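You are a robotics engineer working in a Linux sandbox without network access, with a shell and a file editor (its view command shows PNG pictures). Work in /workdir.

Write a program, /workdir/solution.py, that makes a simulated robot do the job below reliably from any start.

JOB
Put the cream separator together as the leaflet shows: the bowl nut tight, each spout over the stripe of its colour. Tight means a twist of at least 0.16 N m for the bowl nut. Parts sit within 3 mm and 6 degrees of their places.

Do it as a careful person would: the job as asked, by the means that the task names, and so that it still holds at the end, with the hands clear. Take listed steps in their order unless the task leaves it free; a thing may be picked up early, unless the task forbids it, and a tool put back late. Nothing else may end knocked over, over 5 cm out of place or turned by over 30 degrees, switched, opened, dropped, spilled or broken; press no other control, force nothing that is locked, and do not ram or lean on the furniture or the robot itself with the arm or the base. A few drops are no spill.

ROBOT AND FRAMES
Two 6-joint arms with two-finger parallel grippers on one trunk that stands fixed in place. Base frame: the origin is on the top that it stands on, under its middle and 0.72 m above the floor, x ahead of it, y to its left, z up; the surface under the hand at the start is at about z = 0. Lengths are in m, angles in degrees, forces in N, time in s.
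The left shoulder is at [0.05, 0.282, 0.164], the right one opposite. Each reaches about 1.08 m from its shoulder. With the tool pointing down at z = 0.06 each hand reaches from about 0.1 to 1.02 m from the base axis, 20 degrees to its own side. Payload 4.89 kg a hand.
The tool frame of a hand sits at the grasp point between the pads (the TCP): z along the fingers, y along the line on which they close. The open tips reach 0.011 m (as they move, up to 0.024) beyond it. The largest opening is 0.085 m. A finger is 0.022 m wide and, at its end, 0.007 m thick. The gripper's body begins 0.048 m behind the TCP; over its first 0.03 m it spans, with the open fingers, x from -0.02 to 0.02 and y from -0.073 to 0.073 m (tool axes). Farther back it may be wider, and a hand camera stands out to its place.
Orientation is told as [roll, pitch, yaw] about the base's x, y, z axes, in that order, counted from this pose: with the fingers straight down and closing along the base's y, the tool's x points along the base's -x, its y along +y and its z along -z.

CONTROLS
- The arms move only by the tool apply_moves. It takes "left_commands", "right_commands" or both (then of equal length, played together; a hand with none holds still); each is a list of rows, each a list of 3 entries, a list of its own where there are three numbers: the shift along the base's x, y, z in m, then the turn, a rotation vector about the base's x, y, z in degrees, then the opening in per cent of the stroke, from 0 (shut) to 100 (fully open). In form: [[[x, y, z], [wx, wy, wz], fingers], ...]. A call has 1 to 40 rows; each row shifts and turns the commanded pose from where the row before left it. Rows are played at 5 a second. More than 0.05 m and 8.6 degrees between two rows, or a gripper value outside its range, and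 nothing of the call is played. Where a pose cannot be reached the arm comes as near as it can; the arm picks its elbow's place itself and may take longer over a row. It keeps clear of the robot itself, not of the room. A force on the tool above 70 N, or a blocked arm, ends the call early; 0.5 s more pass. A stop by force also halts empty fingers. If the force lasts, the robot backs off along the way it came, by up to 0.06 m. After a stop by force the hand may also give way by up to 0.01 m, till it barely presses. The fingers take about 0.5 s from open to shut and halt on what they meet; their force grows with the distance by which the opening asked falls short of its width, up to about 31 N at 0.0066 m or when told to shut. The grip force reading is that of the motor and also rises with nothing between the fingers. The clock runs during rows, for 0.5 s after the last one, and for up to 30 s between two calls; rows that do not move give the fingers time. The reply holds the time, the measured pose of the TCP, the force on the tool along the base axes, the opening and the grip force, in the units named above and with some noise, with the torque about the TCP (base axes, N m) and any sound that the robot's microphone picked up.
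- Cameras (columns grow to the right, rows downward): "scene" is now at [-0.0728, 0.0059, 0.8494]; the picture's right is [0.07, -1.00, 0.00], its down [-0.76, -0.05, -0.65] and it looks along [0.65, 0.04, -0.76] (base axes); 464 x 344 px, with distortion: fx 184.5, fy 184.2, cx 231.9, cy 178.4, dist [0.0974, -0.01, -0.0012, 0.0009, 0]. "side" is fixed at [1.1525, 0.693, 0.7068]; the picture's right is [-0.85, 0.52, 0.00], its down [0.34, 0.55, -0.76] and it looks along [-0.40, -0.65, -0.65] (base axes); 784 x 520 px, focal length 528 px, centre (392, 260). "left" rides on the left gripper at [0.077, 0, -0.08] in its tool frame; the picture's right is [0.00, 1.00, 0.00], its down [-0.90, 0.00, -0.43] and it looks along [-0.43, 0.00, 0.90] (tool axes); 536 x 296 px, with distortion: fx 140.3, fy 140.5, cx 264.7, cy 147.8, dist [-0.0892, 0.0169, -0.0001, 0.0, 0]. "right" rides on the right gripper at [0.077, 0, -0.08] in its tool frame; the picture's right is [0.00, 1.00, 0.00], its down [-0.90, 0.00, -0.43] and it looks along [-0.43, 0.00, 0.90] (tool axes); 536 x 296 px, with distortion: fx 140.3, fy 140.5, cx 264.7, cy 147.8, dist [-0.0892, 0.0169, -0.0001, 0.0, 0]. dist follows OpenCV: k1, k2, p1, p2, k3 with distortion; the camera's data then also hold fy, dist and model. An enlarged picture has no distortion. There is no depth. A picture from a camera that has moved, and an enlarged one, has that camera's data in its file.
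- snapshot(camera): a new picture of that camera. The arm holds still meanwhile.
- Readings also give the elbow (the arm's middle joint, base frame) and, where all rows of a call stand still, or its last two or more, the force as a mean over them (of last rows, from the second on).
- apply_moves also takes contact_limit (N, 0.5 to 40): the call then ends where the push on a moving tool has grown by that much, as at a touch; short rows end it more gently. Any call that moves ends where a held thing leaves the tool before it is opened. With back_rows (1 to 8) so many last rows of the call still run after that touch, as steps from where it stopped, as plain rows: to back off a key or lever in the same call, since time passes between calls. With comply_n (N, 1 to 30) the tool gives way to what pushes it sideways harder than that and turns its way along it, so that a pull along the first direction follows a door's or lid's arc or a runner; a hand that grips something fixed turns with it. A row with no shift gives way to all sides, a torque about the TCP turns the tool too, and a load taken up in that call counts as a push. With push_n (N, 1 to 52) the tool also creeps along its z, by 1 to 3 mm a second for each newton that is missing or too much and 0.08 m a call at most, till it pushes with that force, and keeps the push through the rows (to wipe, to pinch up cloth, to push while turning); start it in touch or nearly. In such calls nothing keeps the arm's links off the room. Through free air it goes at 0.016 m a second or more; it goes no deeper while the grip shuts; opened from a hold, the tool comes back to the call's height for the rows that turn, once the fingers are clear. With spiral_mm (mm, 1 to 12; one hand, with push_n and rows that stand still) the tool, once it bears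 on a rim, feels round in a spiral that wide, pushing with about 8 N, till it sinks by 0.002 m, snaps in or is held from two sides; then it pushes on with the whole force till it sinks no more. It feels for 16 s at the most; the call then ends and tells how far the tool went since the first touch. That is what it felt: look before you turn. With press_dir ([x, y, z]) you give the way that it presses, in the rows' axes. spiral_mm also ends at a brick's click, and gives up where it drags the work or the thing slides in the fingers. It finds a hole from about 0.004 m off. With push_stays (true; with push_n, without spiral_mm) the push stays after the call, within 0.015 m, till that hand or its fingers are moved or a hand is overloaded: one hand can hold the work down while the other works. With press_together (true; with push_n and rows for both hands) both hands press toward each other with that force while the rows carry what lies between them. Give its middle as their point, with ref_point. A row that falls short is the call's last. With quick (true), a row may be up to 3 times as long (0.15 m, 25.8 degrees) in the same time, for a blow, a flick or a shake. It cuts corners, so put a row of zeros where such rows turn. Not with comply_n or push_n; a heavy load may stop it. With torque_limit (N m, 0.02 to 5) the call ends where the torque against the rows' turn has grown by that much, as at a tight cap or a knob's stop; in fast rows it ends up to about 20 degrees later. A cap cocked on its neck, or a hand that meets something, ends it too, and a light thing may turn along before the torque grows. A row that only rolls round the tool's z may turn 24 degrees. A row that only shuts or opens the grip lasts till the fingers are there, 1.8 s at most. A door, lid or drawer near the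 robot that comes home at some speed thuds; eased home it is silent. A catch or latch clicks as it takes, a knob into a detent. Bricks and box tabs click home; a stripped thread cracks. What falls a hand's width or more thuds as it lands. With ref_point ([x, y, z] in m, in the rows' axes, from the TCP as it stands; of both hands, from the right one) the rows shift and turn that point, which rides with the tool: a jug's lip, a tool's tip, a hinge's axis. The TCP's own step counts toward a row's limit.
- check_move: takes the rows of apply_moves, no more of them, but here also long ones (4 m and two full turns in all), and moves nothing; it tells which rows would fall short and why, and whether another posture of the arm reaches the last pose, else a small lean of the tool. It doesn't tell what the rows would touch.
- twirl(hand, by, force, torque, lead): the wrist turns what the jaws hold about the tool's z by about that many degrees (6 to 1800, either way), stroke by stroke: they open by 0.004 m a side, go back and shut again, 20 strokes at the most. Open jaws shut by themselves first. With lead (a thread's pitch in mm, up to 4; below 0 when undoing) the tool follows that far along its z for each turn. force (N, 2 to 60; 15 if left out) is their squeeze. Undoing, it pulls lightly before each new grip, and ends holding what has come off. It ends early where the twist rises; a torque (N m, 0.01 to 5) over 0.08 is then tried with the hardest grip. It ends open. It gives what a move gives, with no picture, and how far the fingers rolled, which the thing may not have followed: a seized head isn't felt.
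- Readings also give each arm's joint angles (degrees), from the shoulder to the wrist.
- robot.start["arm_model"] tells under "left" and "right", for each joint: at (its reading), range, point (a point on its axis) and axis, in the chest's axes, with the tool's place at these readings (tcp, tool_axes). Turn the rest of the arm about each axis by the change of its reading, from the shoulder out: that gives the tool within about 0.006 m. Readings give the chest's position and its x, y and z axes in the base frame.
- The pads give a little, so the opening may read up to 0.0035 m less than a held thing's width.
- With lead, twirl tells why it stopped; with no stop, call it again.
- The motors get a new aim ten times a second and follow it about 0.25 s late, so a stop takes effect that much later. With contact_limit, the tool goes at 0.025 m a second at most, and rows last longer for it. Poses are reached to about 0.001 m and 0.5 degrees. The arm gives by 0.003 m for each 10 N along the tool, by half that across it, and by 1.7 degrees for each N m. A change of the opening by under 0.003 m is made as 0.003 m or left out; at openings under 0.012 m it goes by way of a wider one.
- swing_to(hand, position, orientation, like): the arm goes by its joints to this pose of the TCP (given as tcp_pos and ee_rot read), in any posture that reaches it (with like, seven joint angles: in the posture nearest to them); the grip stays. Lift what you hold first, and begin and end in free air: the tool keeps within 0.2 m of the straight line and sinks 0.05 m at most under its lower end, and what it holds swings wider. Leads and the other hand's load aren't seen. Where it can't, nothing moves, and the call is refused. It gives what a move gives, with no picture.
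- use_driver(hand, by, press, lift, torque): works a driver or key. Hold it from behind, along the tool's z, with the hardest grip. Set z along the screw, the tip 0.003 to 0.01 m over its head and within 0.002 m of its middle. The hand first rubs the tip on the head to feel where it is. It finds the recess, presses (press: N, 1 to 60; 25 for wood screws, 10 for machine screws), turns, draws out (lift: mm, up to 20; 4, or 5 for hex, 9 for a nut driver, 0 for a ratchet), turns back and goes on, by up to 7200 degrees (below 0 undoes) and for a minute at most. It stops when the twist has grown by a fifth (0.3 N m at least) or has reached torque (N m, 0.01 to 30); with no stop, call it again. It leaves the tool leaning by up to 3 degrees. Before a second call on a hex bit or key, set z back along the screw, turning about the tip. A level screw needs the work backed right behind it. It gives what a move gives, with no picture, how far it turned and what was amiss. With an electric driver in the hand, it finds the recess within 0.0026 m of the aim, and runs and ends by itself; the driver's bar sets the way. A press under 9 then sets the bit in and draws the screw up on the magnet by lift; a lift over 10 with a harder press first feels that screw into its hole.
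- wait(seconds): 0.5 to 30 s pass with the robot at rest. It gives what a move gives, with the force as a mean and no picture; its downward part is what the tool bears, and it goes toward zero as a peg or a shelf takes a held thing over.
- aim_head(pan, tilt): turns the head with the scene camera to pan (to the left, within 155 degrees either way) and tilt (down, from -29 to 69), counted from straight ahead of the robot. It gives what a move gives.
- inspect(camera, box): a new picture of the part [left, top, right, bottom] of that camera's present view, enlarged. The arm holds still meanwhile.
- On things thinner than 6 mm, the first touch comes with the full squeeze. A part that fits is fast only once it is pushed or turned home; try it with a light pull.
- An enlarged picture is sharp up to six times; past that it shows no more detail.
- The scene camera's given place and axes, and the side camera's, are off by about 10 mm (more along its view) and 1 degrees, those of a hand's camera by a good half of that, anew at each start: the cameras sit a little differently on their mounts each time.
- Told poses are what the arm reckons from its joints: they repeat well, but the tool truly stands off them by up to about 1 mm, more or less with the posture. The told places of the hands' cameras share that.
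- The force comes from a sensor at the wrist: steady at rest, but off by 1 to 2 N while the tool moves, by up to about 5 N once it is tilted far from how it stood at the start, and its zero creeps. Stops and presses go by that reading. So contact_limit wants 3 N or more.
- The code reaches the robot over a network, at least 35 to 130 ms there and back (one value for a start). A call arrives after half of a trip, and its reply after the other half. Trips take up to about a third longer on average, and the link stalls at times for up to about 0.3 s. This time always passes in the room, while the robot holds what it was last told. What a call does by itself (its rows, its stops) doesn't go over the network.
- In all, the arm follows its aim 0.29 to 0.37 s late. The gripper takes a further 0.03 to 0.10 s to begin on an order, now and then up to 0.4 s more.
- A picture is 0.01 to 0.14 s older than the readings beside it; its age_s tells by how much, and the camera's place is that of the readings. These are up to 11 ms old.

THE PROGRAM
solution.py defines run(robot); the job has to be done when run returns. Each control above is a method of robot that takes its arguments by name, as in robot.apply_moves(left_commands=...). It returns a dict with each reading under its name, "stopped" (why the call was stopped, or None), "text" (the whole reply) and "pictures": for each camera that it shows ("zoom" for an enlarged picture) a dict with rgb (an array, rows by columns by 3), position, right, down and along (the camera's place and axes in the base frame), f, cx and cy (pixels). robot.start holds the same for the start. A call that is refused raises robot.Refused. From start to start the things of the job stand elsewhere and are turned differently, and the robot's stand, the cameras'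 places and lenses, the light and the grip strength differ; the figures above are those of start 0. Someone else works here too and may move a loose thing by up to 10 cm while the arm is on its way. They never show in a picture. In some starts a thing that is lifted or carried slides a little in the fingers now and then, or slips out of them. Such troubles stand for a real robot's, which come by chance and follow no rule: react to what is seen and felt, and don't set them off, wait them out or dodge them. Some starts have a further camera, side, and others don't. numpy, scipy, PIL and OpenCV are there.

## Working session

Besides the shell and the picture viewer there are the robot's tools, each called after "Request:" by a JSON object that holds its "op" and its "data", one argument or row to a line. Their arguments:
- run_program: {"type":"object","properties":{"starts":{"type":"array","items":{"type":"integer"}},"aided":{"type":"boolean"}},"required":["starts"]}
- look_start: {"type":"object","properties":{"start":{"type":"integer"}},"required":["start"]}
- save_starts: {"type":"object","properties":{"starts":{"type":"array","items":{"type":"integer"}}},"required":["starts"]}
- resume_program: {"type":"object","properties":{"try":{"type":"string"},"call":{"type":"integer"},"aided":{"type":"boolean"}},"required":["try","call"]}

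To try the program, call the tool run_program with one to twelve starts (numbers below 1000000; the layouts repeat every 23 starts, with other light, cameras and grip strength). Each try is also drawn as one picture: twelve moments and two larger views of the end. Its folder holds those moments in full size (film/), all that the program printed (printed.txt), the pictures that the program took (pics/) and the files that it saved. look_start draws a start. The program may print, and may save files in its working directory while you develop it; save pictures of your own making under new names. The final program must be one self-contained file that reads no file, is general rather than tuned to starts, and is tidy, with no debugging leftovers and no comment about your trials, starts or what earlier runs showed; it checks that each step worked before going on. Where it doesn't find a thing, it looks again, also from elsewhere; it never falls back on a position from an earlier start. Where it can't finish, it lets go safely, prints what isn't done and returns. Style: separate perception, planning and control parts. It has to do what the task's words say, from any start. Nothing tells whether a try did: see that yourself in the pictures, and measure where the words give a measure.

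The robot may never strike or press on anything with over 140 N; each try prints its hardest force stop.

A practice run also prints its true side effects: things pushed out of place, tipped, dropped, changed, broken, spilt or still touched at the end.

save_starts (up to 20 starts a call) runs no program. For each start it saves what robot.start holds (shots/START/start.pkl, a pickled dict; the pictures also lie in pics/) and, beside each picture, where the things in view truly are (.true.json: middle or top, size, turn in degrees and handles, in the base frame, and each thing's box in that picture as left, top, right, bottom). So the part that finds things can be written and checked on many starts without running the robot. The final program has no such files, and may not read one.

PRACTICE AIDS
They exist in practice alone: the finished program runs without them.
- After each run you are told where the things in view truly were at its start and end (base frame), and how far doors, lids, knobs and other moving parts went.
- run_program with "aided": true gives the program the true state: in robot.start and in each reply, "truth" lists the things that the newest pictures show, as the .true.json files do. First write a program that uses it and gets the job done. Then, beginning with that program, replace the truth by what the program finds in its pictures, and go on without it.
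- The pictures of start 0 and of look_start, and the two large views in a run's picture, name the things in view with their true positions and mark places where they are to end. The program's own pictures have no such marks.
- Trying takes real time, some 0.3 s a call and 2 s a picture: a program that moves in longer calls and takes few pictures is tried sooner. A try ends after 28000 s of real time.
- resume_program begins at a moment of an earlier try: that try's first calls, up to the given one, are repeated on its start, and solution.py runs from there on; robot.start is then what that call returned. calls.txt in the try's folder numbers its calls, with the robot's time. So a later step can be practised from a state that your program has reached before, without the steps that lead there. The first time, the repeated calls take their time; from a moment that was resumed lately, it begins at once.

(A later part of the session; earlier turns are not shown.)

```bash
cd /workdir; cat src/80_fitter.py src/90_job.py src/25_job.py
```

```text
# --------------------------------------------------------------------------- control: fitting the parts

NUDGES = [np.zeros(3)] + [level(degrees) * far for far, first in ((0.0012, 0), (0.0024, 30))
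                          for degrees in np.array([0, 180, 120, 300, 240, 60]) + first]
OVER_MOUTH = 0.006
SPRING = 0.0013
SNUG, TIGHT, WELL_TIGHT = 0.07, 0.2, 0.31


class Fitter:
    """Picks parts up, sets them in their places and tightens the nut."""

    def __init__(self, crew, scout, scene):
        self.crew, self.scout, self.scene, self.planner = crew, scout, scene, crew.planner
        self.snug = False

    def bring(self, side, goal, opening):
        if not self.crew.bring(side, goal, opening):
            raise Trouble(f"the {side} hand has no free way")
        return self.crew.hands[side]

    @staticmethod
    def lower(hand, tool):
        """Brings a hand over a pose and down to it; returns whether it touched something."""
        over = Pose((*tool.p[:2], max(tool.p[2], hand.pose.p[2])), tool.R)
        return hand.feel(over, tool) if hand.pose.apart(over) > 0.001 else hand.feel(tool)

    @staticmethod
    def shut(hand, grip):
        hand.fingers(grip.squeeze)
        if not hand.grips(grip):
            width = hand.width
            hand.fingers(grip.opening)
            raise Trouble(f"the fingers shut to {width / MM:.0f} mm, not to {grip.width / MM:.0f} mm")

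    def grasp(self, hand, tool, grip):
        """Lowers the open hand to a pose and shuts it on what should be there."""
        if hand.pose.apart(tool) > 0.0008 and self.lower(hand, tool) and hand.pose.p[2] > tool.p[2] + 0.002:
            raise Trouble("the fingers met something on their way")
        self.shut(hand, grip)

    def pick(self, thing, way):
        hand, planned = self.bring(way.side, way.pick.hover, way.grip.opening), thing.pose
        self.scout.check(hand, thing)
        self.scout.check_round(hand, thing)
        if planned.apart(thing.pose) > 0.004 and not self.planner.stop(way.side, thing, way.grip, thing.pose, way.hold):
            raise Trouble("it stands otherwise than it seemed to")
        hover, tool = hand.pose.p[2], thing.pose * way.hold
        over = tool.raised(max(0.02, thing.points[:, 2].max() - tool.out(way.point)[2] + way.grip.depth + 0.008))
        if hover > over.p[2] + 0.02:
            if self.lower(hand, over):
                raise Trouble("the hand met something on its way")
            self.scout.check(hand, thing)
        try:
            self.grasp(hand, thing.pose * way.hold, way.grip)
        except Trouble:
            thing.misses.append(Pose(hand.pose.out(way.point), hand.pose.R))
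            raise
        hand.thing, hand.held, hand.way = thing, way.hold.inverse(), way
        hand.rise(hover - hand.pose.p[2])
        return hand

    def sight_stack(self, hand, step, views=()):
        mouth = self.scene.seat(step).raised(step.mouth - step.seat).p
        views = [*views, *hand.pictures(drum(mouth - UP * 0.03, 0.03 if step.onto is foot else 0.05, 0.03))]
        self.scene.sight_stack(views, mouth, [thing.solid for thing in self.scene.loose])

    def preview(self, way):
        """Looks at the stack with the empty hand, from about where that is going to hold the part."""
        yaw, pitch, _ = tool_angles(way.place.tool.R)
        if self.crew.bring(way.side, Pose(way.place.tool.p + UP * 0.05, tool_axes(yaw, np.clip(pitch, -20, 20))), way.grip.opening):
            self.sight_stack(self.crew.hands[way.side], way.step)

    def sight_load(self, hand):
        """Sets right by a picture how the thing sits in the fingers, and returns that picture."""
        views = hand.pictures(hand.thing.points)
        found = find_held(views, hand.thing, hand.pose, hand.width, hand.way.point, self.scene.solids(hand.thing))
        if found.support > SEEN and found.count > ENOUGH_EDGE:
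            hand.held, hand.thing.pose = hand.pose.inverse() * found.pose, found.pose
        return views

    def aim(self, hand, way):
        """The tool's pose that has the held thing on its seat, and how far over that it has to let go."""
        goal, R = self.scene.seat(way.step), way.place.tool.R
        axis = (R @ hand.held.R)[:, 2]
        share = max(0.0, 1 - way.grip.slack / max(angle(axis, goal.axis), 0.001))
        R = between(axis, axis + share * (goal.axis - axis)) @ R
        if hand.thing.kind.has_tube:
            R = turn("z", wrap(goal.yaw - Pose(R=R @ hand.held.R).yaw)) @ R
        tool = Pose(goal.p - R @ hand.held.p, R)
        room = self.planner.room(hand.side, hand.thing)
        for drop in np.arange(way.place.drop, 1.5 * way.grip.drop + 1e-6, 0.002):
            if room.clearance(tool.raised(drop), way.grip.opening, None, CLOSE) > -0.002:
                return tool, drop
        raise Trouble("it has slid too far in the fingers")

    def line_up(self, hand, way, height):
        """Brings the held thing to a height over its seat, till the pictures show it there."""
        for look in range(4):
            views = self.sight_load(hand)
            if look and not way.step.blind:
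                self.sight_stack(hand, way.step, views)
            tool, drop = self.aim(hand, way)
            tool = tool.raised(max(height, drop + 0.002))
            if look and hand.pose.apart(tool) < 0.0025:
                return
            if self.lower(hand, tool):
                hand.rise(0.01)

    def carry(self, hand, way):
        if not self.crew.travel(hand, way.place.hover):
            raise Trouble("there is no free way to carry it")

    @staticmethod
    def release(hand, way, pose):
        thing, hand.thing = hand.thing, None
        if not way.place.drop:
            hand.rise(SPRING)
        hand.fingers(way.grip.opening)
        thing.pose = squared(thing.kind, pose)
        hand.rise(max(0.02, hand.haven.p[2] - hand.pose.p[2]))

    def centre(self, hand):
        """Draws a part that sits with play toward the stand's axis, so that the plays do not add up."""
        off = (self.scene.centre - hand.thing.pose.p) * [1, 1, 0]
        if np.linalg.norm(off) > 0.0012:
            hand.go(hand.pose.shifted(off * min(0.7, 0.0015 / np.linalg.norm(off))))

    def insert(self, hand, way):
        """Carries the held thing to its seat, feels it in and lets go."""
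        self.carry(hand, way)
        height = OVER_MOUTH + way.step.mouth - way.step.seat
        for nudge in NUDGES:
            self.line_up(hand, way, height)
            tool, drop = self.aim(hand, way)
            touched = self.lower(hand, tool.shifted(nudge).raised(drop or -0.004))
            if not touched or hand.pose.p[2] < tool.p[2] + drop + 0.003:
                break
            hand.rise(tool.p[2] + height - hand.pose.p[2] + 0.001)
        else:
            raise Trouble("it does not go into its place")
        if way.step.play:
            self.centre(hand)
        if way.step.screw:
            hand.roll(-way.step.screw, THREAD_LEAD, torque_limit=SNUG)
        self.release(hand, way, self.scene.seat(way.step))

    def set_down(self, hand, way):
        """Carries the held thing to a place of rest, sets it down by touch and looks how it lies.
        One that is left leaning tips over, and has to be found anew."""
        thing, hand.held = hand.thing, way.hold.inverse()
        self.carry(hand, way)
        self.lower(hand, way.place.tool.raised(0 if way.place.drop else -0.002))
        self.release(hand, way, way.goal)
        thing.lost = way.goal.tilt > UPRIGHT and thing.kind is not stopper
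        if not thing.lost:
            self.scout.check(hand, thing)

    def take_over(self, hand, tool, grip):
        """Has a hand go straight ahead to a pose, and shut on what the other hand holds."""
        hand.feel(tool)
        self.shut(hand, grip)

    def turn_over(self, hand, way):
        """Has the other hand take a cone that is held upside down, roll it over and give it back.
        Returns the way on to its seat."""
        thing, helper, grip = hand.thing, self.crew.hands[OTHER[hand.side]], RIM_GRIPS[0]
        cradle, hold = self.planner.cradle(helper.side), grip.tool(0, 0)
        self.sight_load(hand)
        if not (self.crew.travel(hand, self.planner.offering(hand.side, hand.held, upright=False))
                and self.crew.travel(helper, cradle.shifted(-cradle.axis * 0.12), SIDE_GRIP.opening)):
            raise Trouble("the hands have no free way to meet")
        self.sight_load(hand)
        hand.go(self.planner.offering(hand.side, hand.held, upright=False))
        try:
            self.take_over(helper, cradle, SIDE_GRIP)
            hand.thing, thing.lost = None, True
            hand.fingers(grip.opening)
            hand.back_off(0.09)
            helper.roll(-180 * helper.arm.outward, axis=helper.pose.axis)
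            tool = self.planner.offering(hand.side, hold.inverse(), upright=True)
            hand.go(tool.shifted(-tool.axis * 0.09))
            self.take_over(hand, tool, grip)
            way = replace(way, grip=grip, point=grip.point(0), hold=hold, start=self.scene.seat(way.step))
            hand.thing, hand.held, hand.way, thing.lost = thing, hold.inverse(), way, False
        finally:
            helper.fingers(STROKE)
            helper.back_off(0.12)
            helper.roll(helper.arm.posture(helper.pose)[1], axis=helper.pose.axis)
        way = self.crew.park(helper.side) and self.planner.placing(thing, way, hand.pose, [way.start])
        if not way:
            raise Trouble("there is no way on to its seat")
        return way

    def move(self, thing, way):
        """Takes a thing the way that is planned for it, and makes sure that it gets there."""
        if way.step and way.step.blind:
            self.preview(way)
        hand = self.pick(thing, way)
        if not way.step:
            self.set_down(hand, way)
            return
        self.insert(hand, self.turn_over(hand, way) if way.turns_over else way)
        if not self.scout.is_seated(thing, way.step, hand):
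            raise Trouble("it does not sit right")

    def let_go(self):
        """Frees both hands; what one of them carries is set down on the board."""
        for hand in self.crew.hands.values():
            if hand.thing:
                way = self.planner.refuge(hand.thing, hand.way, hand.haven)
                if not way:
                    raise Trouble("there is no place to set it down")
                self.set_down(hand, way)
            elif hand.opening < hand.width - 0.002:
                hand.fingers(min(STROKE, hand.width + 0.015))

    @staticmethod
    def wind_back(hand, end):
        """Lets go of the nut and rolls back to the end of the wrist's range."""
        hand.fingers(nut.grips[0].width + 0.009)
        hand.roll(end - hand.arm.posture(hand.pose)[1], step=23)

    @staticmethod
    def draw_tight(hand, rest):
        """Turns a snug nut on by small steps, till it is well tight or the fingers slide on it. Returns the
        torque that two readings bear out."""
        twists = [0.0, 0.0]
        while len(twists) < 26 and twists[-2] < WELL_TIGHT and sum(twist > TIGHT for twist in twists) < 5:
            hand.roll(-10, THREAD_LEAD)
            twists = sorted([*twists, hand.twist - rest])
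        return twists[-2]

    def screw(self, hand, place):
        """Turns the nut down stroke by stroke, and on till it is tight. Returns the torque that it reached."""
        end = hand.arm.roll_range - 10
        for _ in range(16):
            self.wind_back(hand, end)
            rest = hand.twist
            self.grasp(hand, Pose(place, hand.pose.R), nut.grips[0])
            twist = self.draw_tight(hand, (rest + hand.twist) / 2) if self.snug else 0.0
            if twist > TIGHT:
                return twist
            self.snug = twist > SNUG or hand.roll(-end - hand.arm.posture(hand.pose)[1], THREAD_LEAD, torque_limit=SNUG)
            place = (*place[:2], hand.pose.p[2])
        raise Trouble("the nut turns without getting tight")

    def tighten(self):
        """One hand holds the bowl by its hood while the other turns the nut tight."""
        hood_thing, nut_thing = self.scene.stack[-2:]
        plan = self.planner.tightening(nut_thing, hood_thing)
        if not plan:
            raise Trouble("there is no room to hold the bowl")
        side, hold, turning = plan
        holder = self.bring(side, hold.hover, STROKE)
        self.grasp(holder, hold.tool, HOOD_HOLD)
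        turner = self.crew.hands[OTHER[side]]
        if not self.crew.travel(turner, turning.hover, nut.grips[0].opening):
            raise Trouble("there is no free way to the nut")
        twist = self.screw(turner, turning.tool.p)
        nut_thing.pose = nut_thing.pose.raised(turner.pose.p[2] - turning.tool.p[2])
        turner.fingers(nut.grips[0].opening)
        turner.rise(0.04)
        self.crew.park(turner.side)
        holder.fingers(STROKE)
        holder.go(hold.hover, step=0.02)
        if twist < TIGHT:
            raise Trouble(f"the nut reached only {twist:.2f} N m")
# --------------------------------------------------------------------------- the job

ATTEMPTS = 9


class Job:
    """Works through the leaflet's steps, and tries anew whatever goes wrong."""

    def __init__(self, robot):
        self.scene = Scene()
        self.crew = Crew(robot, self.scene)
        self.scout = Scout(self.crew, self.scene)
        self.fitter = Fitter(self.crew, self.scout, self.scene)
        self.tight = False

    def insist(self, task, action):
        """Repeats an action till it says that the task is done."""
        for _ in range(ATTEMPTS):
            try:
                self.fitter.let_go()
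                if action():
                    return
            except Trouble as trouble:
                print(f"{task}: {trouble}")
        raise Trouble(f"{task} failed again and again")

    def fetch_ahead(self, step):
        """Moves a later part to a better place, if the growing stack is about to put it out of easy reach."""
        planner = self.crew.planner
        for later in STEPS[STEPS.index(step) + 1:] if self.tight else ():
            for thing in [thing for thing in self.scene.parts(later) if not thing.lost]:
                direct = planner.fitting(thing, later)
                risk = direct.risk if direct else np.inf
                way = risk > CHANCY and planner.relay(thing, later, risk - EASY)
                if way:
                    self.fitter.move(thing, way)

    def fit(self, step):
        """Fits a step's part, or else moves it or a neighbour so that it can be taken up for that."""
        if self.scout.recover(step):
            return True
        self.fetch_ahead(step)
        things, planner = [thing for thing in self.scene.parts(step) if not thing.lost], self.crew.planner
        if not things:
            raise Trouble("it is not in sight")
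        moves = ((thing, way) for thing in things if (way := planner.advancing(thing, step)))
        move = next(moves, None) or planner.clearing(things[0], step)
        if not move:
            things[0].lost = True
            things[0].misses.append(Pose(things[0].middle))
            raise Trouble("no hand can take it from where it is")
        self.fitter.move(*move)
        return move[1].step

    def tighten(self):
        self.fitter.tighten()
        self.tight = True
        return True

    def assemble(self):
        if not self.scene.stack:
            self.scout.take_stock()
        while len(self.scene.stack) <= len(STEPS):
            step = STEPS[len(self.scene.stack) - 1]
            if self.scene.stack[-1].kind is nut and not self.tight:
                self.insist("tightening the nut", self.tighten)
            else:
                self.insist(f"fitting the {step.kind.name}", lambda: self.fit(step))

    def withdraw(self):
        try:
            self.fitter.let_go()
            for side in OTHER:
                self.crew.park(side)
        except Trouble as trouble:
            print(f"withdrawing the hands: {trouble}")

    def report(self):
        undone = [f"the {step.kind.name} is not fitted" for step in STEPS[max(len(self.scene.stack) - 1, 0):]]
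        undone += ["the nut is not tight"] * (not self.tight)
        print(f"Not done: {'; '.join(dict.fromkeys(undone))}." if undone else "The separator is together.")


def run(robot):
    job = Job(robot)
    try:
        job.assemble()
    except Trouble as trouble:
        print(f"Giving up: {trouble}")
    job.withdraw()
    job.report()
# --------------------------------------------------------------------------- models: how parts are held and where they go

BOARD = 0.010
TIP_FLOOR = -0.0025
KNOB = 0.0725
STOPPER_BALANCE = 0.055
THREAD_LEAD = 0.00175
NUT_RUN = 0.011


@dataclass(frozen=True)
class Grip:
    """A way to hold a part. The pads close to a width round a point at some height in the part: on its axis,
    or on its wall at a radius. That point lies some depth behind their tips and aside from their middle.
    The part may be let go up to some drop over its place, and lean by some slack in degrees.
    A grip that is wider than its opening spreads the fingers in a hole."""
    height: float
    depth: float
    width: float
    opening: float
    pitches: tuple
    radius: float = 0.0
    aside: float = 0.0
    drop: float = 0.0
    slack: float = 1.0
    fits: bool = True

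    @property
    def spreads(self):
        return self.width > self.opening

    @property
    def squeeze(self):
        return 0.016 if self.spreads else max(0.0, self.width - 0.012)

    def point(self, pitch):
        """The held point in the tool's frame."""
        return np.array([np.sign(pitch) * self.aside, 0, finger_reach(self.width) - self.depth])

    def tool(self, azimuth, pitch, wall=1):
        """The tool's pose in the part's frame."""
        R = tool_axes(azimuth, pitch)
        return Pose(UP * self.height + R[:, 1] * wall * self.radius - R @ self.point(pitch), R)


def either(*pitches):
    return tuple(signed for pitch in pitches for signed in dict.fromkeys((pitch, -pitch)))


def wall_grip(rim, depth=0.010):
    return Grip(rim, depth, 0.005, 0.016, (-20, -10, 20, 10, -30, 30, 0), radius=0.0467)


def righting_grip(height, depth, width, pitches):
    return Grip(height, depth, width, min(width + 0.014, STROKE), either(*pitches), drop=0.016, fits=False)


RIM_GRIPS = (Grip(0.001, 0.005, 0.058, 0.070, either(0, 10, 20, 30), drop=0.024),
             Grip(0.001, 0.005, 0.058, 0.070, either(42, 50), aside=0.005, drop=0.024),
             Grip(0.001, 0.006, 0.058, 0.070, (180, *either(168)), drop=0.016, fits=False))
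SIDE_GRIP = Grip(0.001, 0.009, 0.058, 0.072, (90,))


@dataclass(eq=False)
class Kind:
    """A kind of thing: its shape, its colour as log(red / green) and log(blue / green), and its grips.
    It waits with its bottom at some height, maybe on a perch. It may fall over and lie at some tilts, and
    tips upright by itself from some leans."""
    name: str
    shape: Shape
    hue: tuple
    grips: tuple = ()
    count: int = 1
    height: float = BOARD
    perch: Shape = None
    has_tube: bool = False
    falls: tuple = ()
    leans: tuple = ()

    @property
    def body(self):
        return self.shape.parts[0] if self.has_tube else self.shape


STEEL, BRASS = (0.09, -0.10), (0.33, -0.53)
base = Kind("stand", BASE, (0.43, -0.14))
foot = Kind("bowl foot", FOOT, STEEL, falls=(111,), leans=(20,),
            grips=(Grip(0.070, 0.016, 0.012, 0.040, either(0, 10, 20, 30)), righting_grip(0.046, 0.01, 0.012, (60, 75, 90))))
ring = Kind("rubber ring", RING, (0.68, -0.23), height=0.022, perch=RAILS, grips=(
    Grip(-0.0015, 0, 0.0055, 0.015, (-48,), radius=0.03275, aside=0.011, drop=0.012, slack=4),
    Grip(0.0003, 0, 0.0055, 0.015, (-48, -43), radius=0.03275, aside=0.011, slack=4, fits=False)))
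distributor = Kind("distributor", DISTRIBUTOR, BRASS, falls=(107,), leans=(20, 35), grips=(
    Grip(0.042, 0.016, 0.022, 0.045, either(0, 10, 20, 30)), righting_grip(0.039, 0.006, 0.022, (60, 75, 90, 107))))
disc = Kind("cone disc", DISC, STEEL, count=8, height=0.022, perch=PEG, falls=(180,),
            grips=(*RIM_GRIPS, Grip(0.0123, 0, 0.006, 0, either(45, 32), aside=0.011, drop=0.012, fits=False)))
top_cone = Kind("green top cone", TOP_CONE, (-0.25, -0.34), height=0.022, perch=PEG, falls=(120, 180),
                grips=(Grip(0.0225, 0.004, 0.0296, 0.045, either(0, 10, 18)), *RIM_GRIPS))
hood = Kind("bowl hood", HOOD, STEEL, falls=(90, 119), leans=(20, 35), grips=(
    Grip(0.0595, 0.005, 0.0387, 0.055, either(0, 10, 20)), Grip(0.026, 0.007, 0.0707, STROKE, either(20, 30)),
    righting_grip(0.024, 0.012, 0.0707, (50, 70, 90))))
nut = Kind("bowl nut", NUT, BRASS, falls=(90,), leans=(25, 45), grips=(
    Grip(0.007, 0.005, 0.0294, 0.045, (0,)), Grip(0.009, 0.004, 0.0294, 0.045, either(12, 24), aside=0.003, fits=False),
    righting_grip(0.0066, 0.005, 0.0294, (55, 75, 90, 110))))
milk_spout = Kind("blue spout", MILK_SPOUT, (-0.15, 0.11), (wall_grip(0.0863, 0.0085),), has_tube=True)
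cream_spout = Kind("yellow spout", CREAM_SPOUT, (0.22, -0.67), (wall_grip(0.034),), has_tube=True)
chamber = Kind("float chamber", CHAMBER, STEEL, (wall_grip(0.0446),))
tin_float = Kind("float", FLOAT, STEEL, (Grip(0.022, 0.004, 0.016, 0.032, either(0, 10, 20, 28), aside=0.003),
                                         Grip(0.0225, 0.004, 0.016, 0.032, either(42), aside=0.006)))
tank = Kind("milk tank", TANK, (0.06, -0.05), (Grip(0.023, 0.008, 0.0239, 0.040, (0, 10, -10, -18)),
                                               Grip(0.023, 0.008, 0.0239, 0.040, (18,), fits=False)))
stopper = Kind("stopper", STOPPER, STEEL,
               (Grip(KNOB, 0.0055, 0.022, 0.040, either(45, 55, 35, 65, 20), aside=-0.005, slack=2.5),
                Grip(KNOB, 0.0055, 0.022, 0.036, either(90, 75, 105), fits=False),
                Grip(0.044, 0.003, 0.010, 0.024, either(90, 70, 110), fits=False)), falls=(84,))
holder = Kind("stopper's holder", HOLDER, (0.22, -0.14))
dasher = Kind("dasher", DASHER, (0.19, -0.12), height=0.0)
ON_BOARD = (foot, ring, distributor, disc, top_cone, hood, nut, milk_spout, cream_spout, chamber, tin_float, tank, holder)
HOOD_HOLD = Grip(0.0175, 0.008, 0.0707, STROKE, (75, 77))


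@dataclass
class Step:
    """A step of the leaflet. The part goes onto another one; its bottom meets that one's mouth on its way
    down to the seat (both counted from the stand's bottom). A screwed part is turned on by some degrees.
    A step is blind if the hand's camera does not see the mouth well while the part is held. A seated part may seem
    too high or off centre by some doubt, and may have play."""
    kind: Kind
    onto: Kind
    mouth: float
    seat: float
    screw: float = 0.0
    blind: bool = False
    doubt: float = 0.003
    play: bool = False


STEPS = (Step(foot, base, 0.0905, 0.0761),
         Step(ring, foot, 0.101, 0.0917, doubt=0.005),
         Step(distributor, foot, 0.1721, 0.0957, doubt=0.002),
         *(Step(disc, distributor, 0.1721, 0.098 + 0.00315 * k, doubt=0.002) for k in range(disc.count)),
         Step(top_cone, distributor, 0.1721, 0.1227, doubt=0.002),
         Step(hood, foot, 0.1721, 0.0975, blind=True),
         Step(nut, foot, 0.174, 0.172, screw=150),
         Step(milk_spout, base, 0.0783, 0.070, play=True),
         Step(cream_spout, milk_spout, 0.1563, 0.1502, blind=True, play=True),
         Step(chamber, cream_spout, 0.1842, 0.178, blind=True, play=True),
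         Step(tin_float, chamber, 0.1984, 0.1877, doubt=0.002),
         Step(tank, chamber, 0.2226, 0.2159, blind=True, play=True),
         Step(stopper, tank, 0.2484, 0.2261, blind=True))
```

```bash
cd /workdir; cat src/60_plan.py tmp/x_slip.py dev/tail.py
```

```text
# --------------------------------------------------------------------------- planning: grips and transfers

OTHER = {"left": "right", "right": "left"}
EASY, CHANCY = 0.7, 1.5
PARKS = {"left": Pose((0.45, 0.32, 0.43), DOWN), "right": Pose((0.45, -0.29, 0.43), DOWN)}
MEETING = np.array([0.6, 0.0, 0.46])


@dataclass
class Stop:
    """A pose of the tool at a part, and the pose off it where its free travel ends and begins.
    The part has some drop left from there."""
    tool: Pose
    hover: Pose
    drop: float = 0.0
    cost: float = 0.0


@dataclass
class Transfer:
    """How a hand takes a thing from a start to a goal, which is a step's seat if a step is given.
    The hold is the tool's pose in the thing's frame. The risk grows as the pick leaves less room and reach.
    A thing that is upside down may be turned over on its way, with the help of the other hand."""
    side: str
    grip: Grip
    point: np.ndarray
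    hold: Pose
    pick: Stop
    place: Stop
    start: Pose
    goal: Pose
    step: Step
    risk: float
    turns_over: bool = False


class Planner:
    """Chooses hands, grips and poses. While one hand works, the other is taken to be at its stand."""

    def __init__(self, scene, arms, stands=PARKS):
        self.scene, self.arms, self.stands = scene, arms, stands

    def beside(self, side, tool):
        """A planner for the time that one hand stays at a pose."""
        return Planner(self.scene, self.arms, {**self.stands, side: tool})

    def room(self, side, without=None, plus=()):
        other = self.stands[OTHER[side]]
        solids = self.scene.solids(without) + [*self.scene.furniture.items(), (OPEN_HAND, other), *plus]
        return Room(self.arms[side], solids, self.arms[OTHER[side]].posture(other)[0])

    def stop(self, side, thing, grip, pose, hold, drop=0.0):
        """The stop at which the hand takes or leaves a thing that is at a pose, or None. It may leave it
        up to some drop higher, where the fingers have room."""
        bare, full = self.room(side, thing), self.room(side, thing, [(thing.kind.shape, pose)])
        for rise in np.arange(0, drop + 1e-6, 0.002):
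            tool = (pose * hold).raised(rise)
            if all(bare.clearance(tool, width, None, CLOSE) >= CLOSE for width in (grip.opening, grip.width)):
                break
        else:
            return None
        load = load_points(thing.kind.shape, hold.inverse())
        hover = bare.hover(tool, grip.opening, lambda at: bare.roomy(at, grip.width, load) and full.roomy(at, grip.opening))
        tight = 2 - (bare.clearance(tool.raised(0.006), grip.opening, None, 0.01) + bare.arm_room(tool, 0.01)) / 0.01
        return hover and Stop(tool, hover, rise, 2 * tight + 20 * rise)

    @staticmethod
    def holds(kind, final, spacing):
        """Ways to hold a kind of thing as (cost, grip, pitch, its holds all round)."""
        for rank, grip in enumerate(kind.grips):
            for (order, pitch), wall in product(enumerate(grip.pitches), (1, -1) if grip.radius else (1,)):
                holds = [grip.tool(azimuth, pitch, wall) for azimuth in range(0, 360, spacing)
                         if not kind.has_tube or abs(wrap(azimuth + 90 * wall)) > 40]
                if grip.fits or not final:
                    yield 1.5 * rank + 0.2 * order, grip, pitch, holds

    @staticmethod
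    def misgiving(thing, tool, point):
        """A cost for a grip that is like those that have missed the thing."""
        return sum(2 * (gap(miss.p, tool.out(point)) < 0.015) + 2 * (np.trace(miss.R.T @ tool.R) > 2.3) for miss in thing.misses_here)

    def transfer(self, thing, start, goals, step=None):
        """The best way to take a thing from a start to one of some goals in one grip, or None."""
        return self._transfer(thing, start, goals, step, 15) or self._transfer(thing, start, goals, step, 6)

    def _pairings(self, thing, start, goals, step, spacing):
        """Ways to pick and place a thing that the arms reach, as (cost, side, grip, pitch, pick, place).
        The last two are the thing's pose with a hold. The fingers close about level."""
        def strain(side, tool, screw=0.0):
            arm = self.arms[side]
            fine = abs(tool.R[2, 1]) < 0.27 and (not screw or arm.posture(tool)[1] - screw > -arm.roll_range)
            return arm.strain(tool) if fine else np.inf

        for side, (cost, grip, pitch, holds) in product(self.arms, list(self.holds(thing.kind, step, spacing))):
            picks = [((start, hold), start * hold) for hold in holds]
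            picks = [(strain(side, tool) + self.misgiving(thing, tool, grip.point(pitch)), pick, tool) for pick, tool in picks]
            picks = [entry for entry in picks if entry[0] < np.inf]
            for goal, hold in product(goals, holds) if picks else ():
                end = goal * hold
                second, place = strain(side, end, step.screw if step else 0), (goal, hold)
                any_turn = not thing.kind.has_tube and (step or thing.kind is not stopper)
                for first, pick, tool in picks if second < np.inf else ():
                    if any_turn or pick[1] is hold:
                        turning = np.arccos(np.clip(tool.R[:, 1] @ end.R[:, 1], -1, 1))
                        yield cost + first + second + 0.15 * turning, side, grip, pitch, pick, place

    def _transfer(self, thing, start, goals, step, spacing):
        ways, stops, routes = list(self._pairings(thing, start, goals, step, spacing)), {}, 0
        queue = sorted((way[0], k, False) for k, way in enumerate(ways))
        while queue and routes < 6:
            cost, k, checked = heapq.heappop(queue)
            _, side, grip, pitch, (_, hold), (goal, leave) = ways[k]
            for key, drop in (((side, start, hold), 0.0), ((side, goal, leave), grip.drop)):
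                if key not in stops:
                    stops[key] = self.stop(side, thing, grip, *key[1:], drop)
                if not stops[key]:
                    break
            else:
                pick, place = stops[side, start, hold], stops[side, goal, leave]
                if not checked:
                    heapq.heappush(queue, (cost + pick.cost + place.cost, k, True))
                    continue
                routes += 1
                if self.room(side, thing).route(pick.hover, place.hover, grip.width, load_points(thing.kind.shape, hold.inverse())):
                    return Transfer(side, grip, grip.point(pitch), hold, pick, place, start, goal * leave * hold.inverse(),
                                    step, pick.cost + self.arms[side].strain(pick.tool))
        return None

    def free_perches(self, thing):
        """The poses of a thing on the free perches of its kind, the nearest first."""
        rests = [Pose((*perch.p[:2], thing.kind.height)) for shape, perch in self.scene.perches if shape is thing.kind.perch]
        rests = [rest for rest in rests if self.scene.is_free(Thing(thing.kind, rest), thing)]
        return sorted(rests, key=lambda rest: gap(rest.p, self.scene.stack[0].pose.p))

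    def free_rests(self, thing):
        """Poses in which a thing can be set down: on a free perch unless it is overturned, and on the board
        at a few spots with the most room round them."""
        yield from self.free_perches(thing)[:4 * (thing.pose.tilt < OVERTURNED)]
        others = self.scene.solids(thing)
        spots = np.array(self.scene.spots)
        room = np.min([shape.distance(pose.into(spots + UP * 0.012)) for shape, pose in others], axis=0)
        far = np.linalg.norm(spots - self.scene.stack[0].pose.p + [0.1, 0, 0], axis=1)
        chosen = []
        for spot in spots[np.argsort(0.2 * far - np.minimum(room, thing.kind.shape.radius + 0.02))]:
            if len(chosen) < 7 and all(gap(spot, other) > 0.08 for other in chosen):
                chosen.append(spot)
        for spot, direction in product(chosen, (180, 90, 270, 0) if thing.kind.has_tube or thing.kind is stopper else (0,)):
            pose = Pose(spot, turn("z", direction))
            if thing.kind is stopper:
                pose = self.scene.settled(spot, direction)
            points = pose.out(thing.kind.shape.skin)
            if min(shape.distance(at.into(points)).min() for shape, at in others) > 0.008:
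                yield pose

    def fitting(self, thing, step, start=None):
        """The way to take a thing to its seat in one grip when its step's turn has come, or None."""
        then = self.scene.ahead(step)
        return Planner(then, self.arms).transfer(thing, start or thing.pose, [then.seat(step)], step)

    def resting(self, thing, start, rest):
        """The way to take a thing from a start to a pose of rest, or None. An overturned one may be left leaning,
        to tip into that."""
        leans = thing.kind.leans if start.tilt > OVERTURNED else ()
        goals = [thing.kind.body.lying(rest.p, direction, lean) for lean, direction in product(leans, range(0, 360, 30))]
        return self.transfer(thing, start, [rest, *goals])

    def risk_from(self, thing, step, rest):
        """The risk of taking a thing on from a pose of rest: to its seat, or else by way of a perch."""
        way = self.fitting(thing, step, rest)
        perched = not way and thing.kind is disc and rest.p[2] < disc.height and self.transfer(thing, rest, self.free_perches(thing))
        return way.risk if way else perched.risk + 2 * CHANCY if perched else np.inf

    def relay(self, thing, step, risk=np.inf):
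        """The way to move a thing to a place from which it can be fitted with less than some risk, or None."""
        best = None
        for rest in self.free_rests(thing):
            then = self.risk_from(thing, step, rest)
            first = then < risk and self.resting(thing, thing.pose, rest)
            if first:
                best, risk = first, then
            if risk < EASY:
                break
        return best

    def shifting(self, thing, step):
        """The way to take an overturned thing as it lies to a place where it can be righted, or None."""
        if thing.pose.tilt < OVERTURNED or not thing.kind.leans:
            return None
        tilt = min(thing.kind.falls, key=lambda tilt: abs(tilt - thing.pose.tilt))
        for rest in (rest for rest in self.free_rests(thing) if self.fitting(thing, step, rest)):
            for direction in (180, 270, 90):
                there = thing.kind.body.lying(rest.p, direction, tilt)
                way = self.resting(thing, there, rest) and self.transfer(thing, thing.pose, [there])
                if way:
                    return way
        return None

    def advancing(self, thing, step):
        """The way to take a thing to its seat, or else to a better place; or None. One that the fingers have
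        missed again and again is rather moved first."""
        if thing.kind.perch is PEG and thing.pose.tilt > 90:
            way = self.transfer(thing, thing.pose, [Pose(MEETING, DOWN)])
            return way and replace(way, step=step, turns_over=True)
        awkward = len(thing.misses_here) > 1 and self.relay(thing, step)
        return awkward or self.fitting(thing, step) or self.relay(thing, step) or self.shifting(thing, step)

    def cradle(self, side):
        """The pose in which a hand takes a cone from the side at the meeting point, with half a turn of its wrist to spare."""
        arm = self.arms[side]
        R = tool_axes(arm.bearing(Pose(MEETING, DOWN)), 90) @ turn("z", 20 * arm.outward)
        return Pose(MEETING - R @ SIDE_GRIP.point(90), R)

    def offering(self, side, held, upright):
        """The pose in which a hand has a cone lie in the other hand's cradle, given the cone's pose in the tool's frame."""
        cradle = self.cradle(OTHER[side])
        axis = cradle.R[:, 0] * (-1 if upright else 1)
        turns = [Rotation.align_vectors([axis, way * cradle.axis], [held.axis, (0, 1, 0)])[0].as_matrix() for way in (1, -1)]
        return min((Pose(MEETING - R @ held.out(UP * SIDE_GRIP.height), R) for R in turns), key=self.arms[side].strain)

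    def clearing(self, thing, step):
        """A neighbour that keeps the hands from a thing and the way to move it aside, or None."""
        near = [other for other in self.scene.neighbours(thing, 0.16) if other.kind.grips]
        for other in sorted(near, key=lambda other: (other.kind.perch is not None, gap(other.middle, thing.middle))):
            scene = self.scene.without(other)
            then, moved = Planner(scene, self.arms), Thing(other.kind, other.pose)
            if then.fitting(thing, step):
                scene.loose.append(moved)
                own = next(later for later in STEPS[STEPS.index(step):] if later.kind is other.kind)
                for moved.pose in self.free_rests(other):
                    way = then.fitting(thing, step) and then.fitting(moved, own) and self.resting(other, other.pose, moved.pose)
                    if way:
                        return other, way
        return None

    def placing(self, thing, way, hover, goals):
        """The way on for a thing that is held at a hover, to the first of some goals that it can get to; or None."""
        room, load = self.room(way.side, thing), load_points(thing.kind.shape, way.hold.inverse())
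        for goal, turned in product(goals, (0, 45, -45, 90, -90, 135, -135, 180)):
            goal = goal if thing.kind.has_tube else goal * Pose(R=turn("z", turned))
            place = self.stop(way.side, thing, way.grip, goal, way.hold, way.grip.drop)
            if place and room.route(hover, place.hover, way.grip.width, load):
                return replace(way, place=place, goal=goal)
        return None

    def refuge(self, thing, way, hover):
        """The way to set down a thing that is held at a hover: where it was taken from if that is on the board,
        or else elsewhere."""
        origin = [way.start] * bool(way.start.p[2] < 0.04 and self.scene.ground(way.start.out(thing.kind.body.skin)).all())
        return self.placing(thing, replace(way, step=None), hover, [*origin, *self.free_rests(thing)])

    def tightening(self, nut_thing, hood_thing):
        """The hand that holds the hood, its stop there and the other hand's stop at the nut; or None."""
        options = []
        for side, arm in self.arms.items():
            nut_hold = nut.grips[0].tool(self.arms[OTHER[side]].bearing(Pose(nut_thing.pose.p, DOWN)), 0)
            lowest = (Pose(nut_thing.pose.p) * nut_hold).raised(-NUT_RUN)
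            room = self.beside(OTHER[side], lowest).room(side, None, [(TURNING_HAND, lowest)])
            for azimuth, pitch in product(range(0, 360, 6), HOOD_HOLD.pitches):
                tool = Pose(hood_thing.pose.p) * HOOD_HOLD.tool(azimuth, pitch)
                if arm.strain(tool) < np.inf and room.clearance(tool, STROKE, None, CLOSE) >= CLOSE:
                    options.append((arm.strain(tool) - 100 * room.arm_room(tool, 0.02), side, tool, nut_hold))
        for _, side, tool, nut_hold in sorted(options, key=lambda option: option[0]):
            room, then = self.room(side), self.beside(side, tool)
            ways = (unit(UP - tool.axis * slant) for slant in (0, 0.7))
            hover = next(filter(None, (room.hover(tool, STROKE, lambda at: room.roomy(at, STROKE), way) for way in ways)), None)
            turner = hover and then.stop(OTHER[side], nut_thing, nut.grips[0], Pose(nut_thing.pose.p), nut_hold)
            if turner and room.route(PARKS[side], hover, STROKE) and then.room(OTHER[side]).route(
                    PARKS[OTHER[side]], turner.hover, nut.grips[0].opening):
                return side, Stop(tool, hover), turner
        return None
def experiment(job):
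    import os
    seed = int(os.getcwd().split('start')[-1]); rng = np.random.default_rng(seed)
    pool = [distributor, top_cone, nut, foot, stopper, hood, ring, tin_float, cream_spout, distributor, top_cone, chamber]
    todo = {('disc', int(rng.integers(8))), (pool[seed % 12].name, 0)}
    count = {}; state = dict(arm=None)
    pick0 = Fitter.pick; send0 = Hand.send
    def pick(s, thing, way):
        name = 'disc' if thing.kind is disc else thing.kind.name
        k = count.get(name, 0); count[name] = k + 1
        state['arm'] = None
        if (name, k) in todo: state['arm'] = 'lift' if rng.random() < .5 else 'carry'; state['n'] = 0
        return pick0(s, thing, way)
    def send(h, poses, **lim):
        if not (h.thing and state['arm']) or lim: return send0(h, poses, **lim)
        lateral = gap(poses[0].p, poses[-1].p) > .03
        if state['arm'] == 'carry' and not lateral: return send0(h, poses, **lim)
        mode, state['arm'] = state['arm'], None
        k = max(1, int(len(poses) * (rng.uniform(.2, .65) if lateral else rng.uniform(.4, .95))))
        send0(h, poses[:k + 1]); at = h.pose; tilt = 0
        if h.thing.kind in (distributor, top_cone, nut, foot, disc) and rng.random() < (.35 if h.thing.kind is disc else .8):
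            room = job.crew.planner.room(h.side, h.thing)
            for sgn in rng.permutation([-1, 1]):
                to = Pose(at.p + UP * .02, at.R @ turn('y', sgn * rng.uniform(35, 55)))
                if all(room.clearance(p, h.width, h.load) > .004 for p in h.arm.glide(at, to)):
                    send0(h, [at, *h.arm.glide(at, to)]); tilt = 1; break
        thing, sq = h.thing, h.opening; h.thing = None
        h.opening = h.width + .012; send0(h, [h.pose] * 4); h.opening = sq
        r = send0(h, [h.pose, *h.arm.glide(h.pose, at.raised(.02 * tilt)), at.raised(.02 * tilt)]); h.thing = thing
        print('INJECT', thing.kind.name, mode, 'tilted' * tilt, f'h{thing.pose.p[2]:.2f} call {_D.calls}'); _log('!!!! INJECT', mode, tilt)
        return r
    Fitter.pick = pick; Hand.send = send
    try: job.assemble()
    except Trouble as trouble: print(f"Giving up: {trouble}")
    except Exception: traceback.print_exc(file=sys.stdout)
    job.withdraw(); job.report(); print(f'dev: {_D.calls} calls, {_D.t:.0f} s, cpu {time.process_time():.0f}')


# ======== DEV TAIL (not part of the final program)
import sys, types, pickle, time, io, traceback
_mod = types.ModuleType('sol'); sys.modules['sol'] = _mod
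for _k, _v in list(globals().items()):
    if isinstance(_v, type) and _v.__module__ == __name__: _v.__module__ = 'sol'; setattr(_mod, _k, _v)
_G = globals()
_NAMED = {id(v): k for k, v in _G.items() if isinstance(v, (Kind, Shape))}
_NAMED.update({id(s): ('step', i) for i, s in enumerate(STEPS)})
class _P(pickle.Pickler):
    def persistent_id(s, o):
        if isinstance(o, View): return ('view', o.n, o.told.inverse() * o.camera)
        return _NAMED.get(id(o))
class _U(pickle.Unpickler):
    views = {}
    def persistent_load(s, k):
        if isinstance(k, str): return _G[k]
        if k[0] == 'step': return STEPS[k[1]]
        pic, tool, w = pickle.load(open(f'{s.dir}/v/{k[1]}.pkl', 'rb')); v = View(pic, k[2], tool, w); v.n = k[1]; return v
def _dump(o, path): _P(open(path, 'wb')).dump(o)
def _load(path):
    u = _U(open(path, 'rb')); u.dir = path.rsplit('/', 2)[0]; return u.load()
class _D: calls = 0; t = 0.0; truth = {}; nv = 0; nl = 0; log = None; job = None
def _log(*a):
    if _D.log: print(f'{_D.calls:4d} {_D.t:6.1f}', *a, file=_D.log, flush=True)
def _mm(v): return '(' + ','.join(f'{x * 1000:.1f}' for x in v) + ')'
def _name(shape): return _NAMED.get(id(shape), 'STACK')
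_TRUE = dict(FOOT='bowl foot', RING='rubber ring', DISTRIBUTOR='brass distributor', DISC='cone disc', TOP_CONE='green top cone', HOOD='bowl hood', NUT='bowl nut',
             CHAMBER='float chamber', FLOAT='tin float', TANK='milk tank', STOPPER='tap stopper', MILK_SPOUT='blue milk spout', CREAM_SPOUT='yellow cream spout')
def _vs_truth(shape, pose):
    mid = pose.out(shape.middle); ts = [t for t in _D.truth if t['name'] == _TRUE.get(_name(shape))]
    if not ts: return ''
    t = min(ts, key=lambda t: np.linalg.norm(mid - t['centre']))
    return f" | true{_mm(np.array(t['centre']) - mid)} tilt {t['tilt']}" + (f" yaw {t['yaw']}" if 'SPOUT' in _name(shape) else '')
class _Robot:
    def __init__(s, robot, start): s.r = robot; s.start = start; s.Refused = robot.Refused
    def __getattr__(s, name):
        def f(**k):
            r = getattr(s.r, name)(**k); _D.calls += 1; _D.t = r.get('time', _D.t)
            if r.get('truth') and name == 'inspect': _D.truth = r['truth']
            odd = [l[:160] for l in r['text'].split('\n') if not l.startswith(('left_', 'right_', 'time', 'chest', 'head', 'left joints', 'right joints', 'stops so', 'hardest'))]
            if name == 'apply_moves':
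                side = [x for x in k if x.endswith('commands')][0].split('_')[0]; rows = k[side + '_commands']
                R = Rotation.from_euler('xyz', r[side + '_ee_rot'], degrees=True).as_matrix() @ DOWN
                _log(f"    {side[0]} {len(rows)}{'c' * ('contact_limit' in k)}{'t' * ('torque_limit' in k)} {_mm(r[side + '_tcp_pos'])} {np.round(tool_angles(R), 1)} w{r[side + '_gripper_width'] * 1000:.1f} F{r[side + '_contact_force']} Mz{r[side + '_moment'][2]}",
                     'STOP' if r['stopped'] else '', *[l for l in odd if 'asked' not in l])
                if 'leant' in r['text']: print('LEANT', _D.calls, [l for l in odd if 'leant' in l])
            return r
        return f
def _patch():
    import os
    os.makedirs('v', exist_ok=True); os.makedirs('l', exist_ok=True); os.makedirs('c', exist_ok=True); _D.log = open('dev.txt', 'w')
    init = View.__init__
    def vinit(s, picture, mount=None, tool=None, width=0.085):
        init(s, picture, mount, tool, width); _D.nv += 1; s.n = _D.nv
        if tool is not None: pickle.dump((dict(picture), tool, width), open(f'v/{s.n}.pkl', 'wb'))
    View.__init__ = vinit
    def note(who, views, shape, poses, a, k, f):
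            _D.nl += 1; _dump((who, views, shape, poses, a, k, f), f'l/{_D.nl}.pkl'); ref = poses[len(poses) // 2]
            if who == 'take_seat': ref = ref.raised(-.007)
            _log(f"  L{_D.nl} {who} {_name(shape)} s{f.support:.2f} n{f.count} d{_mm(f.pose.p - ref.p)} a{angle(f.pose.axis, ref.axis):.1f} tilt{f.pose.tilt:.1f}"
                 + (f' yaw{f.pose.yaw:.1f}' if 'SPOUT' in _name(shape) else '') + _vs_truth(shape, f.pose))
    loc = _G['locate']
    def locate(views, shape, poses, *a, **k):
        f = loc(views, shape, poses, *a, **k); who = sys._getframe(1).f_code.co_name
        if who == 'locate_part': return f
        if who == 'fit_lying_stopper': who = 'confirm' if sys._getframe(2).f_code.co_name == 'confirm' and a[0][0] == .003 else 'calibrate'
        if who != 'calibrate':
            note(who, views, shape, poses, a, k, f)
        return f
    _G['locate'] = locate
    lp = _G['locate_part']
    def locate_part(views, kind, poses, *a):
        f = lp(views, kind, poses, *a); note(sys._getframe(1).f_code.co_name, views, kind.shape, poses, a, {}, f); return f
    _G['locate_part'] = locate_part
    def wrap_(cls, name, show):
        old = getattr(cls, name)
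        def new(s, *a, **k):
            t = time.process_time(); r = old(s, *a, **k); txt = show(s, r, *a)
            if txt: _log(name, txt, f'[{time.process_time() - t:.1f}s]')
            return r
        setattr(cls, name, new)
    def way(s, w, thing, *a):
        return f"{thing.kind.name} " + (f"{w.side} {np.round(tool_angles(w.pick.tool.R))}>{np.round(tool_angles(w.place.tool.R))} from {_mm(w.start.p)} t{w.start.tilt:.0f}>{w.goal.tilt:.0f} drop {w.place.drop:.3f} c{w.pick.cost:.1f},{w.place.cost:.1f}" if w else 'NONE')
    for n in ('fitting', 'relay', 'refuge'): wrap_(Planner, n, way)
    wrap_(Planner, 'clearing', lambda s, r, *a: way(s, r[1], r[0]) if r else 'NONE')
    _dt = Fitter.draw_tight; Fitter.draw_tight = staticmethod(lambda h, rest: (lambda r: (_log('twist', f'{r:.3f}'), r)[1])(_dt(h, rest)))
    wrap_(Scout, 'calibrate', lambda s, r, h: f"{h.side} {len(r)} views {_mm(h.mount.p)} base {_mm(s.scene.stack[0].pose.p)}")
    wrap_(Scene, 'confirm', lambda s, r, v, th, *a: r is not True and f'{th.kind.name} {r}')
    def strays(s, r, v, th, region):
        _D.nl += 1; _dump(('search', v, s, th, region), f'l/{_D.nl}.pkl')
        return f'L{_D.nl} {th.kind.name} {len(v)}v ' + ' ; '.join(f's{f.support:.2f} n{f.count} {_mm(f.pose.p)} tilt {f.pose.tilt:.0f}' + (_vs_truth(th.kind.shape, f.pose) if k == 0 else '') for k, f in enumerate(r[:3]))
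    wrap_(Scene, 'strays', strays)
    wrap_(Scout, 'take_stock', lambda s, r: f"stripes {list(s.scene.stripes.values())} missing {[k.name for k in (*ON_BOARD, stopper) if s.scene.lacks(k)]} furniture "
          + ' '.join(_mm(p.p - s.scene.stack[0].pose.p) for p in list(s.scene.furniture.values())[:2]) + ' stopper ' + ' '.join(_mm(t.middle) + f'{t.pose.tilt:.0f}' for t in s.scene.loose if t.kind is stopper))
    ins = Job.insist
    def insist(s, task, action):
        n = len(s.scene.stack) - 1; tag = f"{n}{'t' if task.startswith('tight') else ''}"
        _dump(dict(scene=vars(s.scene), tight=s.tight, calls=_D.calls, hands={k: (h.mount, h.opening, h.lens, h.told_camera) for k, h in s.crew.hands.items()}), f'c/{tag}.pkl')
        _log(f'==== {tag} {task}')
        if STOP_AT is not None and n >= STOP_AT: raise Trouble('dev stop')
        return ins(s, task, action)
    Job.insist = insist
    tinit = Trouble.__init__
    def trouble(s, text): tinit(s, text); _log('!!!!', text)
    Trouble.__init__ = trouble
def run(robot):
    _patch(); start = robot.start
    if RESUME:
        ck = _load(RESUME); start = {**pickle.load(open(RESUME.rsplit('/', 2)[0] + '/c/start.pkl', 'rb')), **{k: v for k, v in robot.start.items() if k != 'pictures'}}; _D.calls = ck['calls']
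    pickle.dump(dict(start), open('c/start.pkl', 'wb'))
    job = _D.job = Job(_Robot(robot, start))
    if RESUME:
        vars(job.scene).update(ck['scene']); job.tight = ck['tight']
        for k, h in job.crew.hands.items(): h.mount, h.opening, h.lens, h.told_camera = ck['hands'][k]
    try:
        if EXPERIMENT: exec(open(EXPERIMENT).read(), _G); experiment(job); return
        job.assemble()
    except Trouble as trouble: print(f"Giving up: {trouble}")
    except Exception: traceback.print_exc(file=sys.stdout)
    job.withdraw(); job.report(); print(f'dev: {_D.calls} calls, {_D.t:.0f} s, cpu {time.process_time():.0f}')
```

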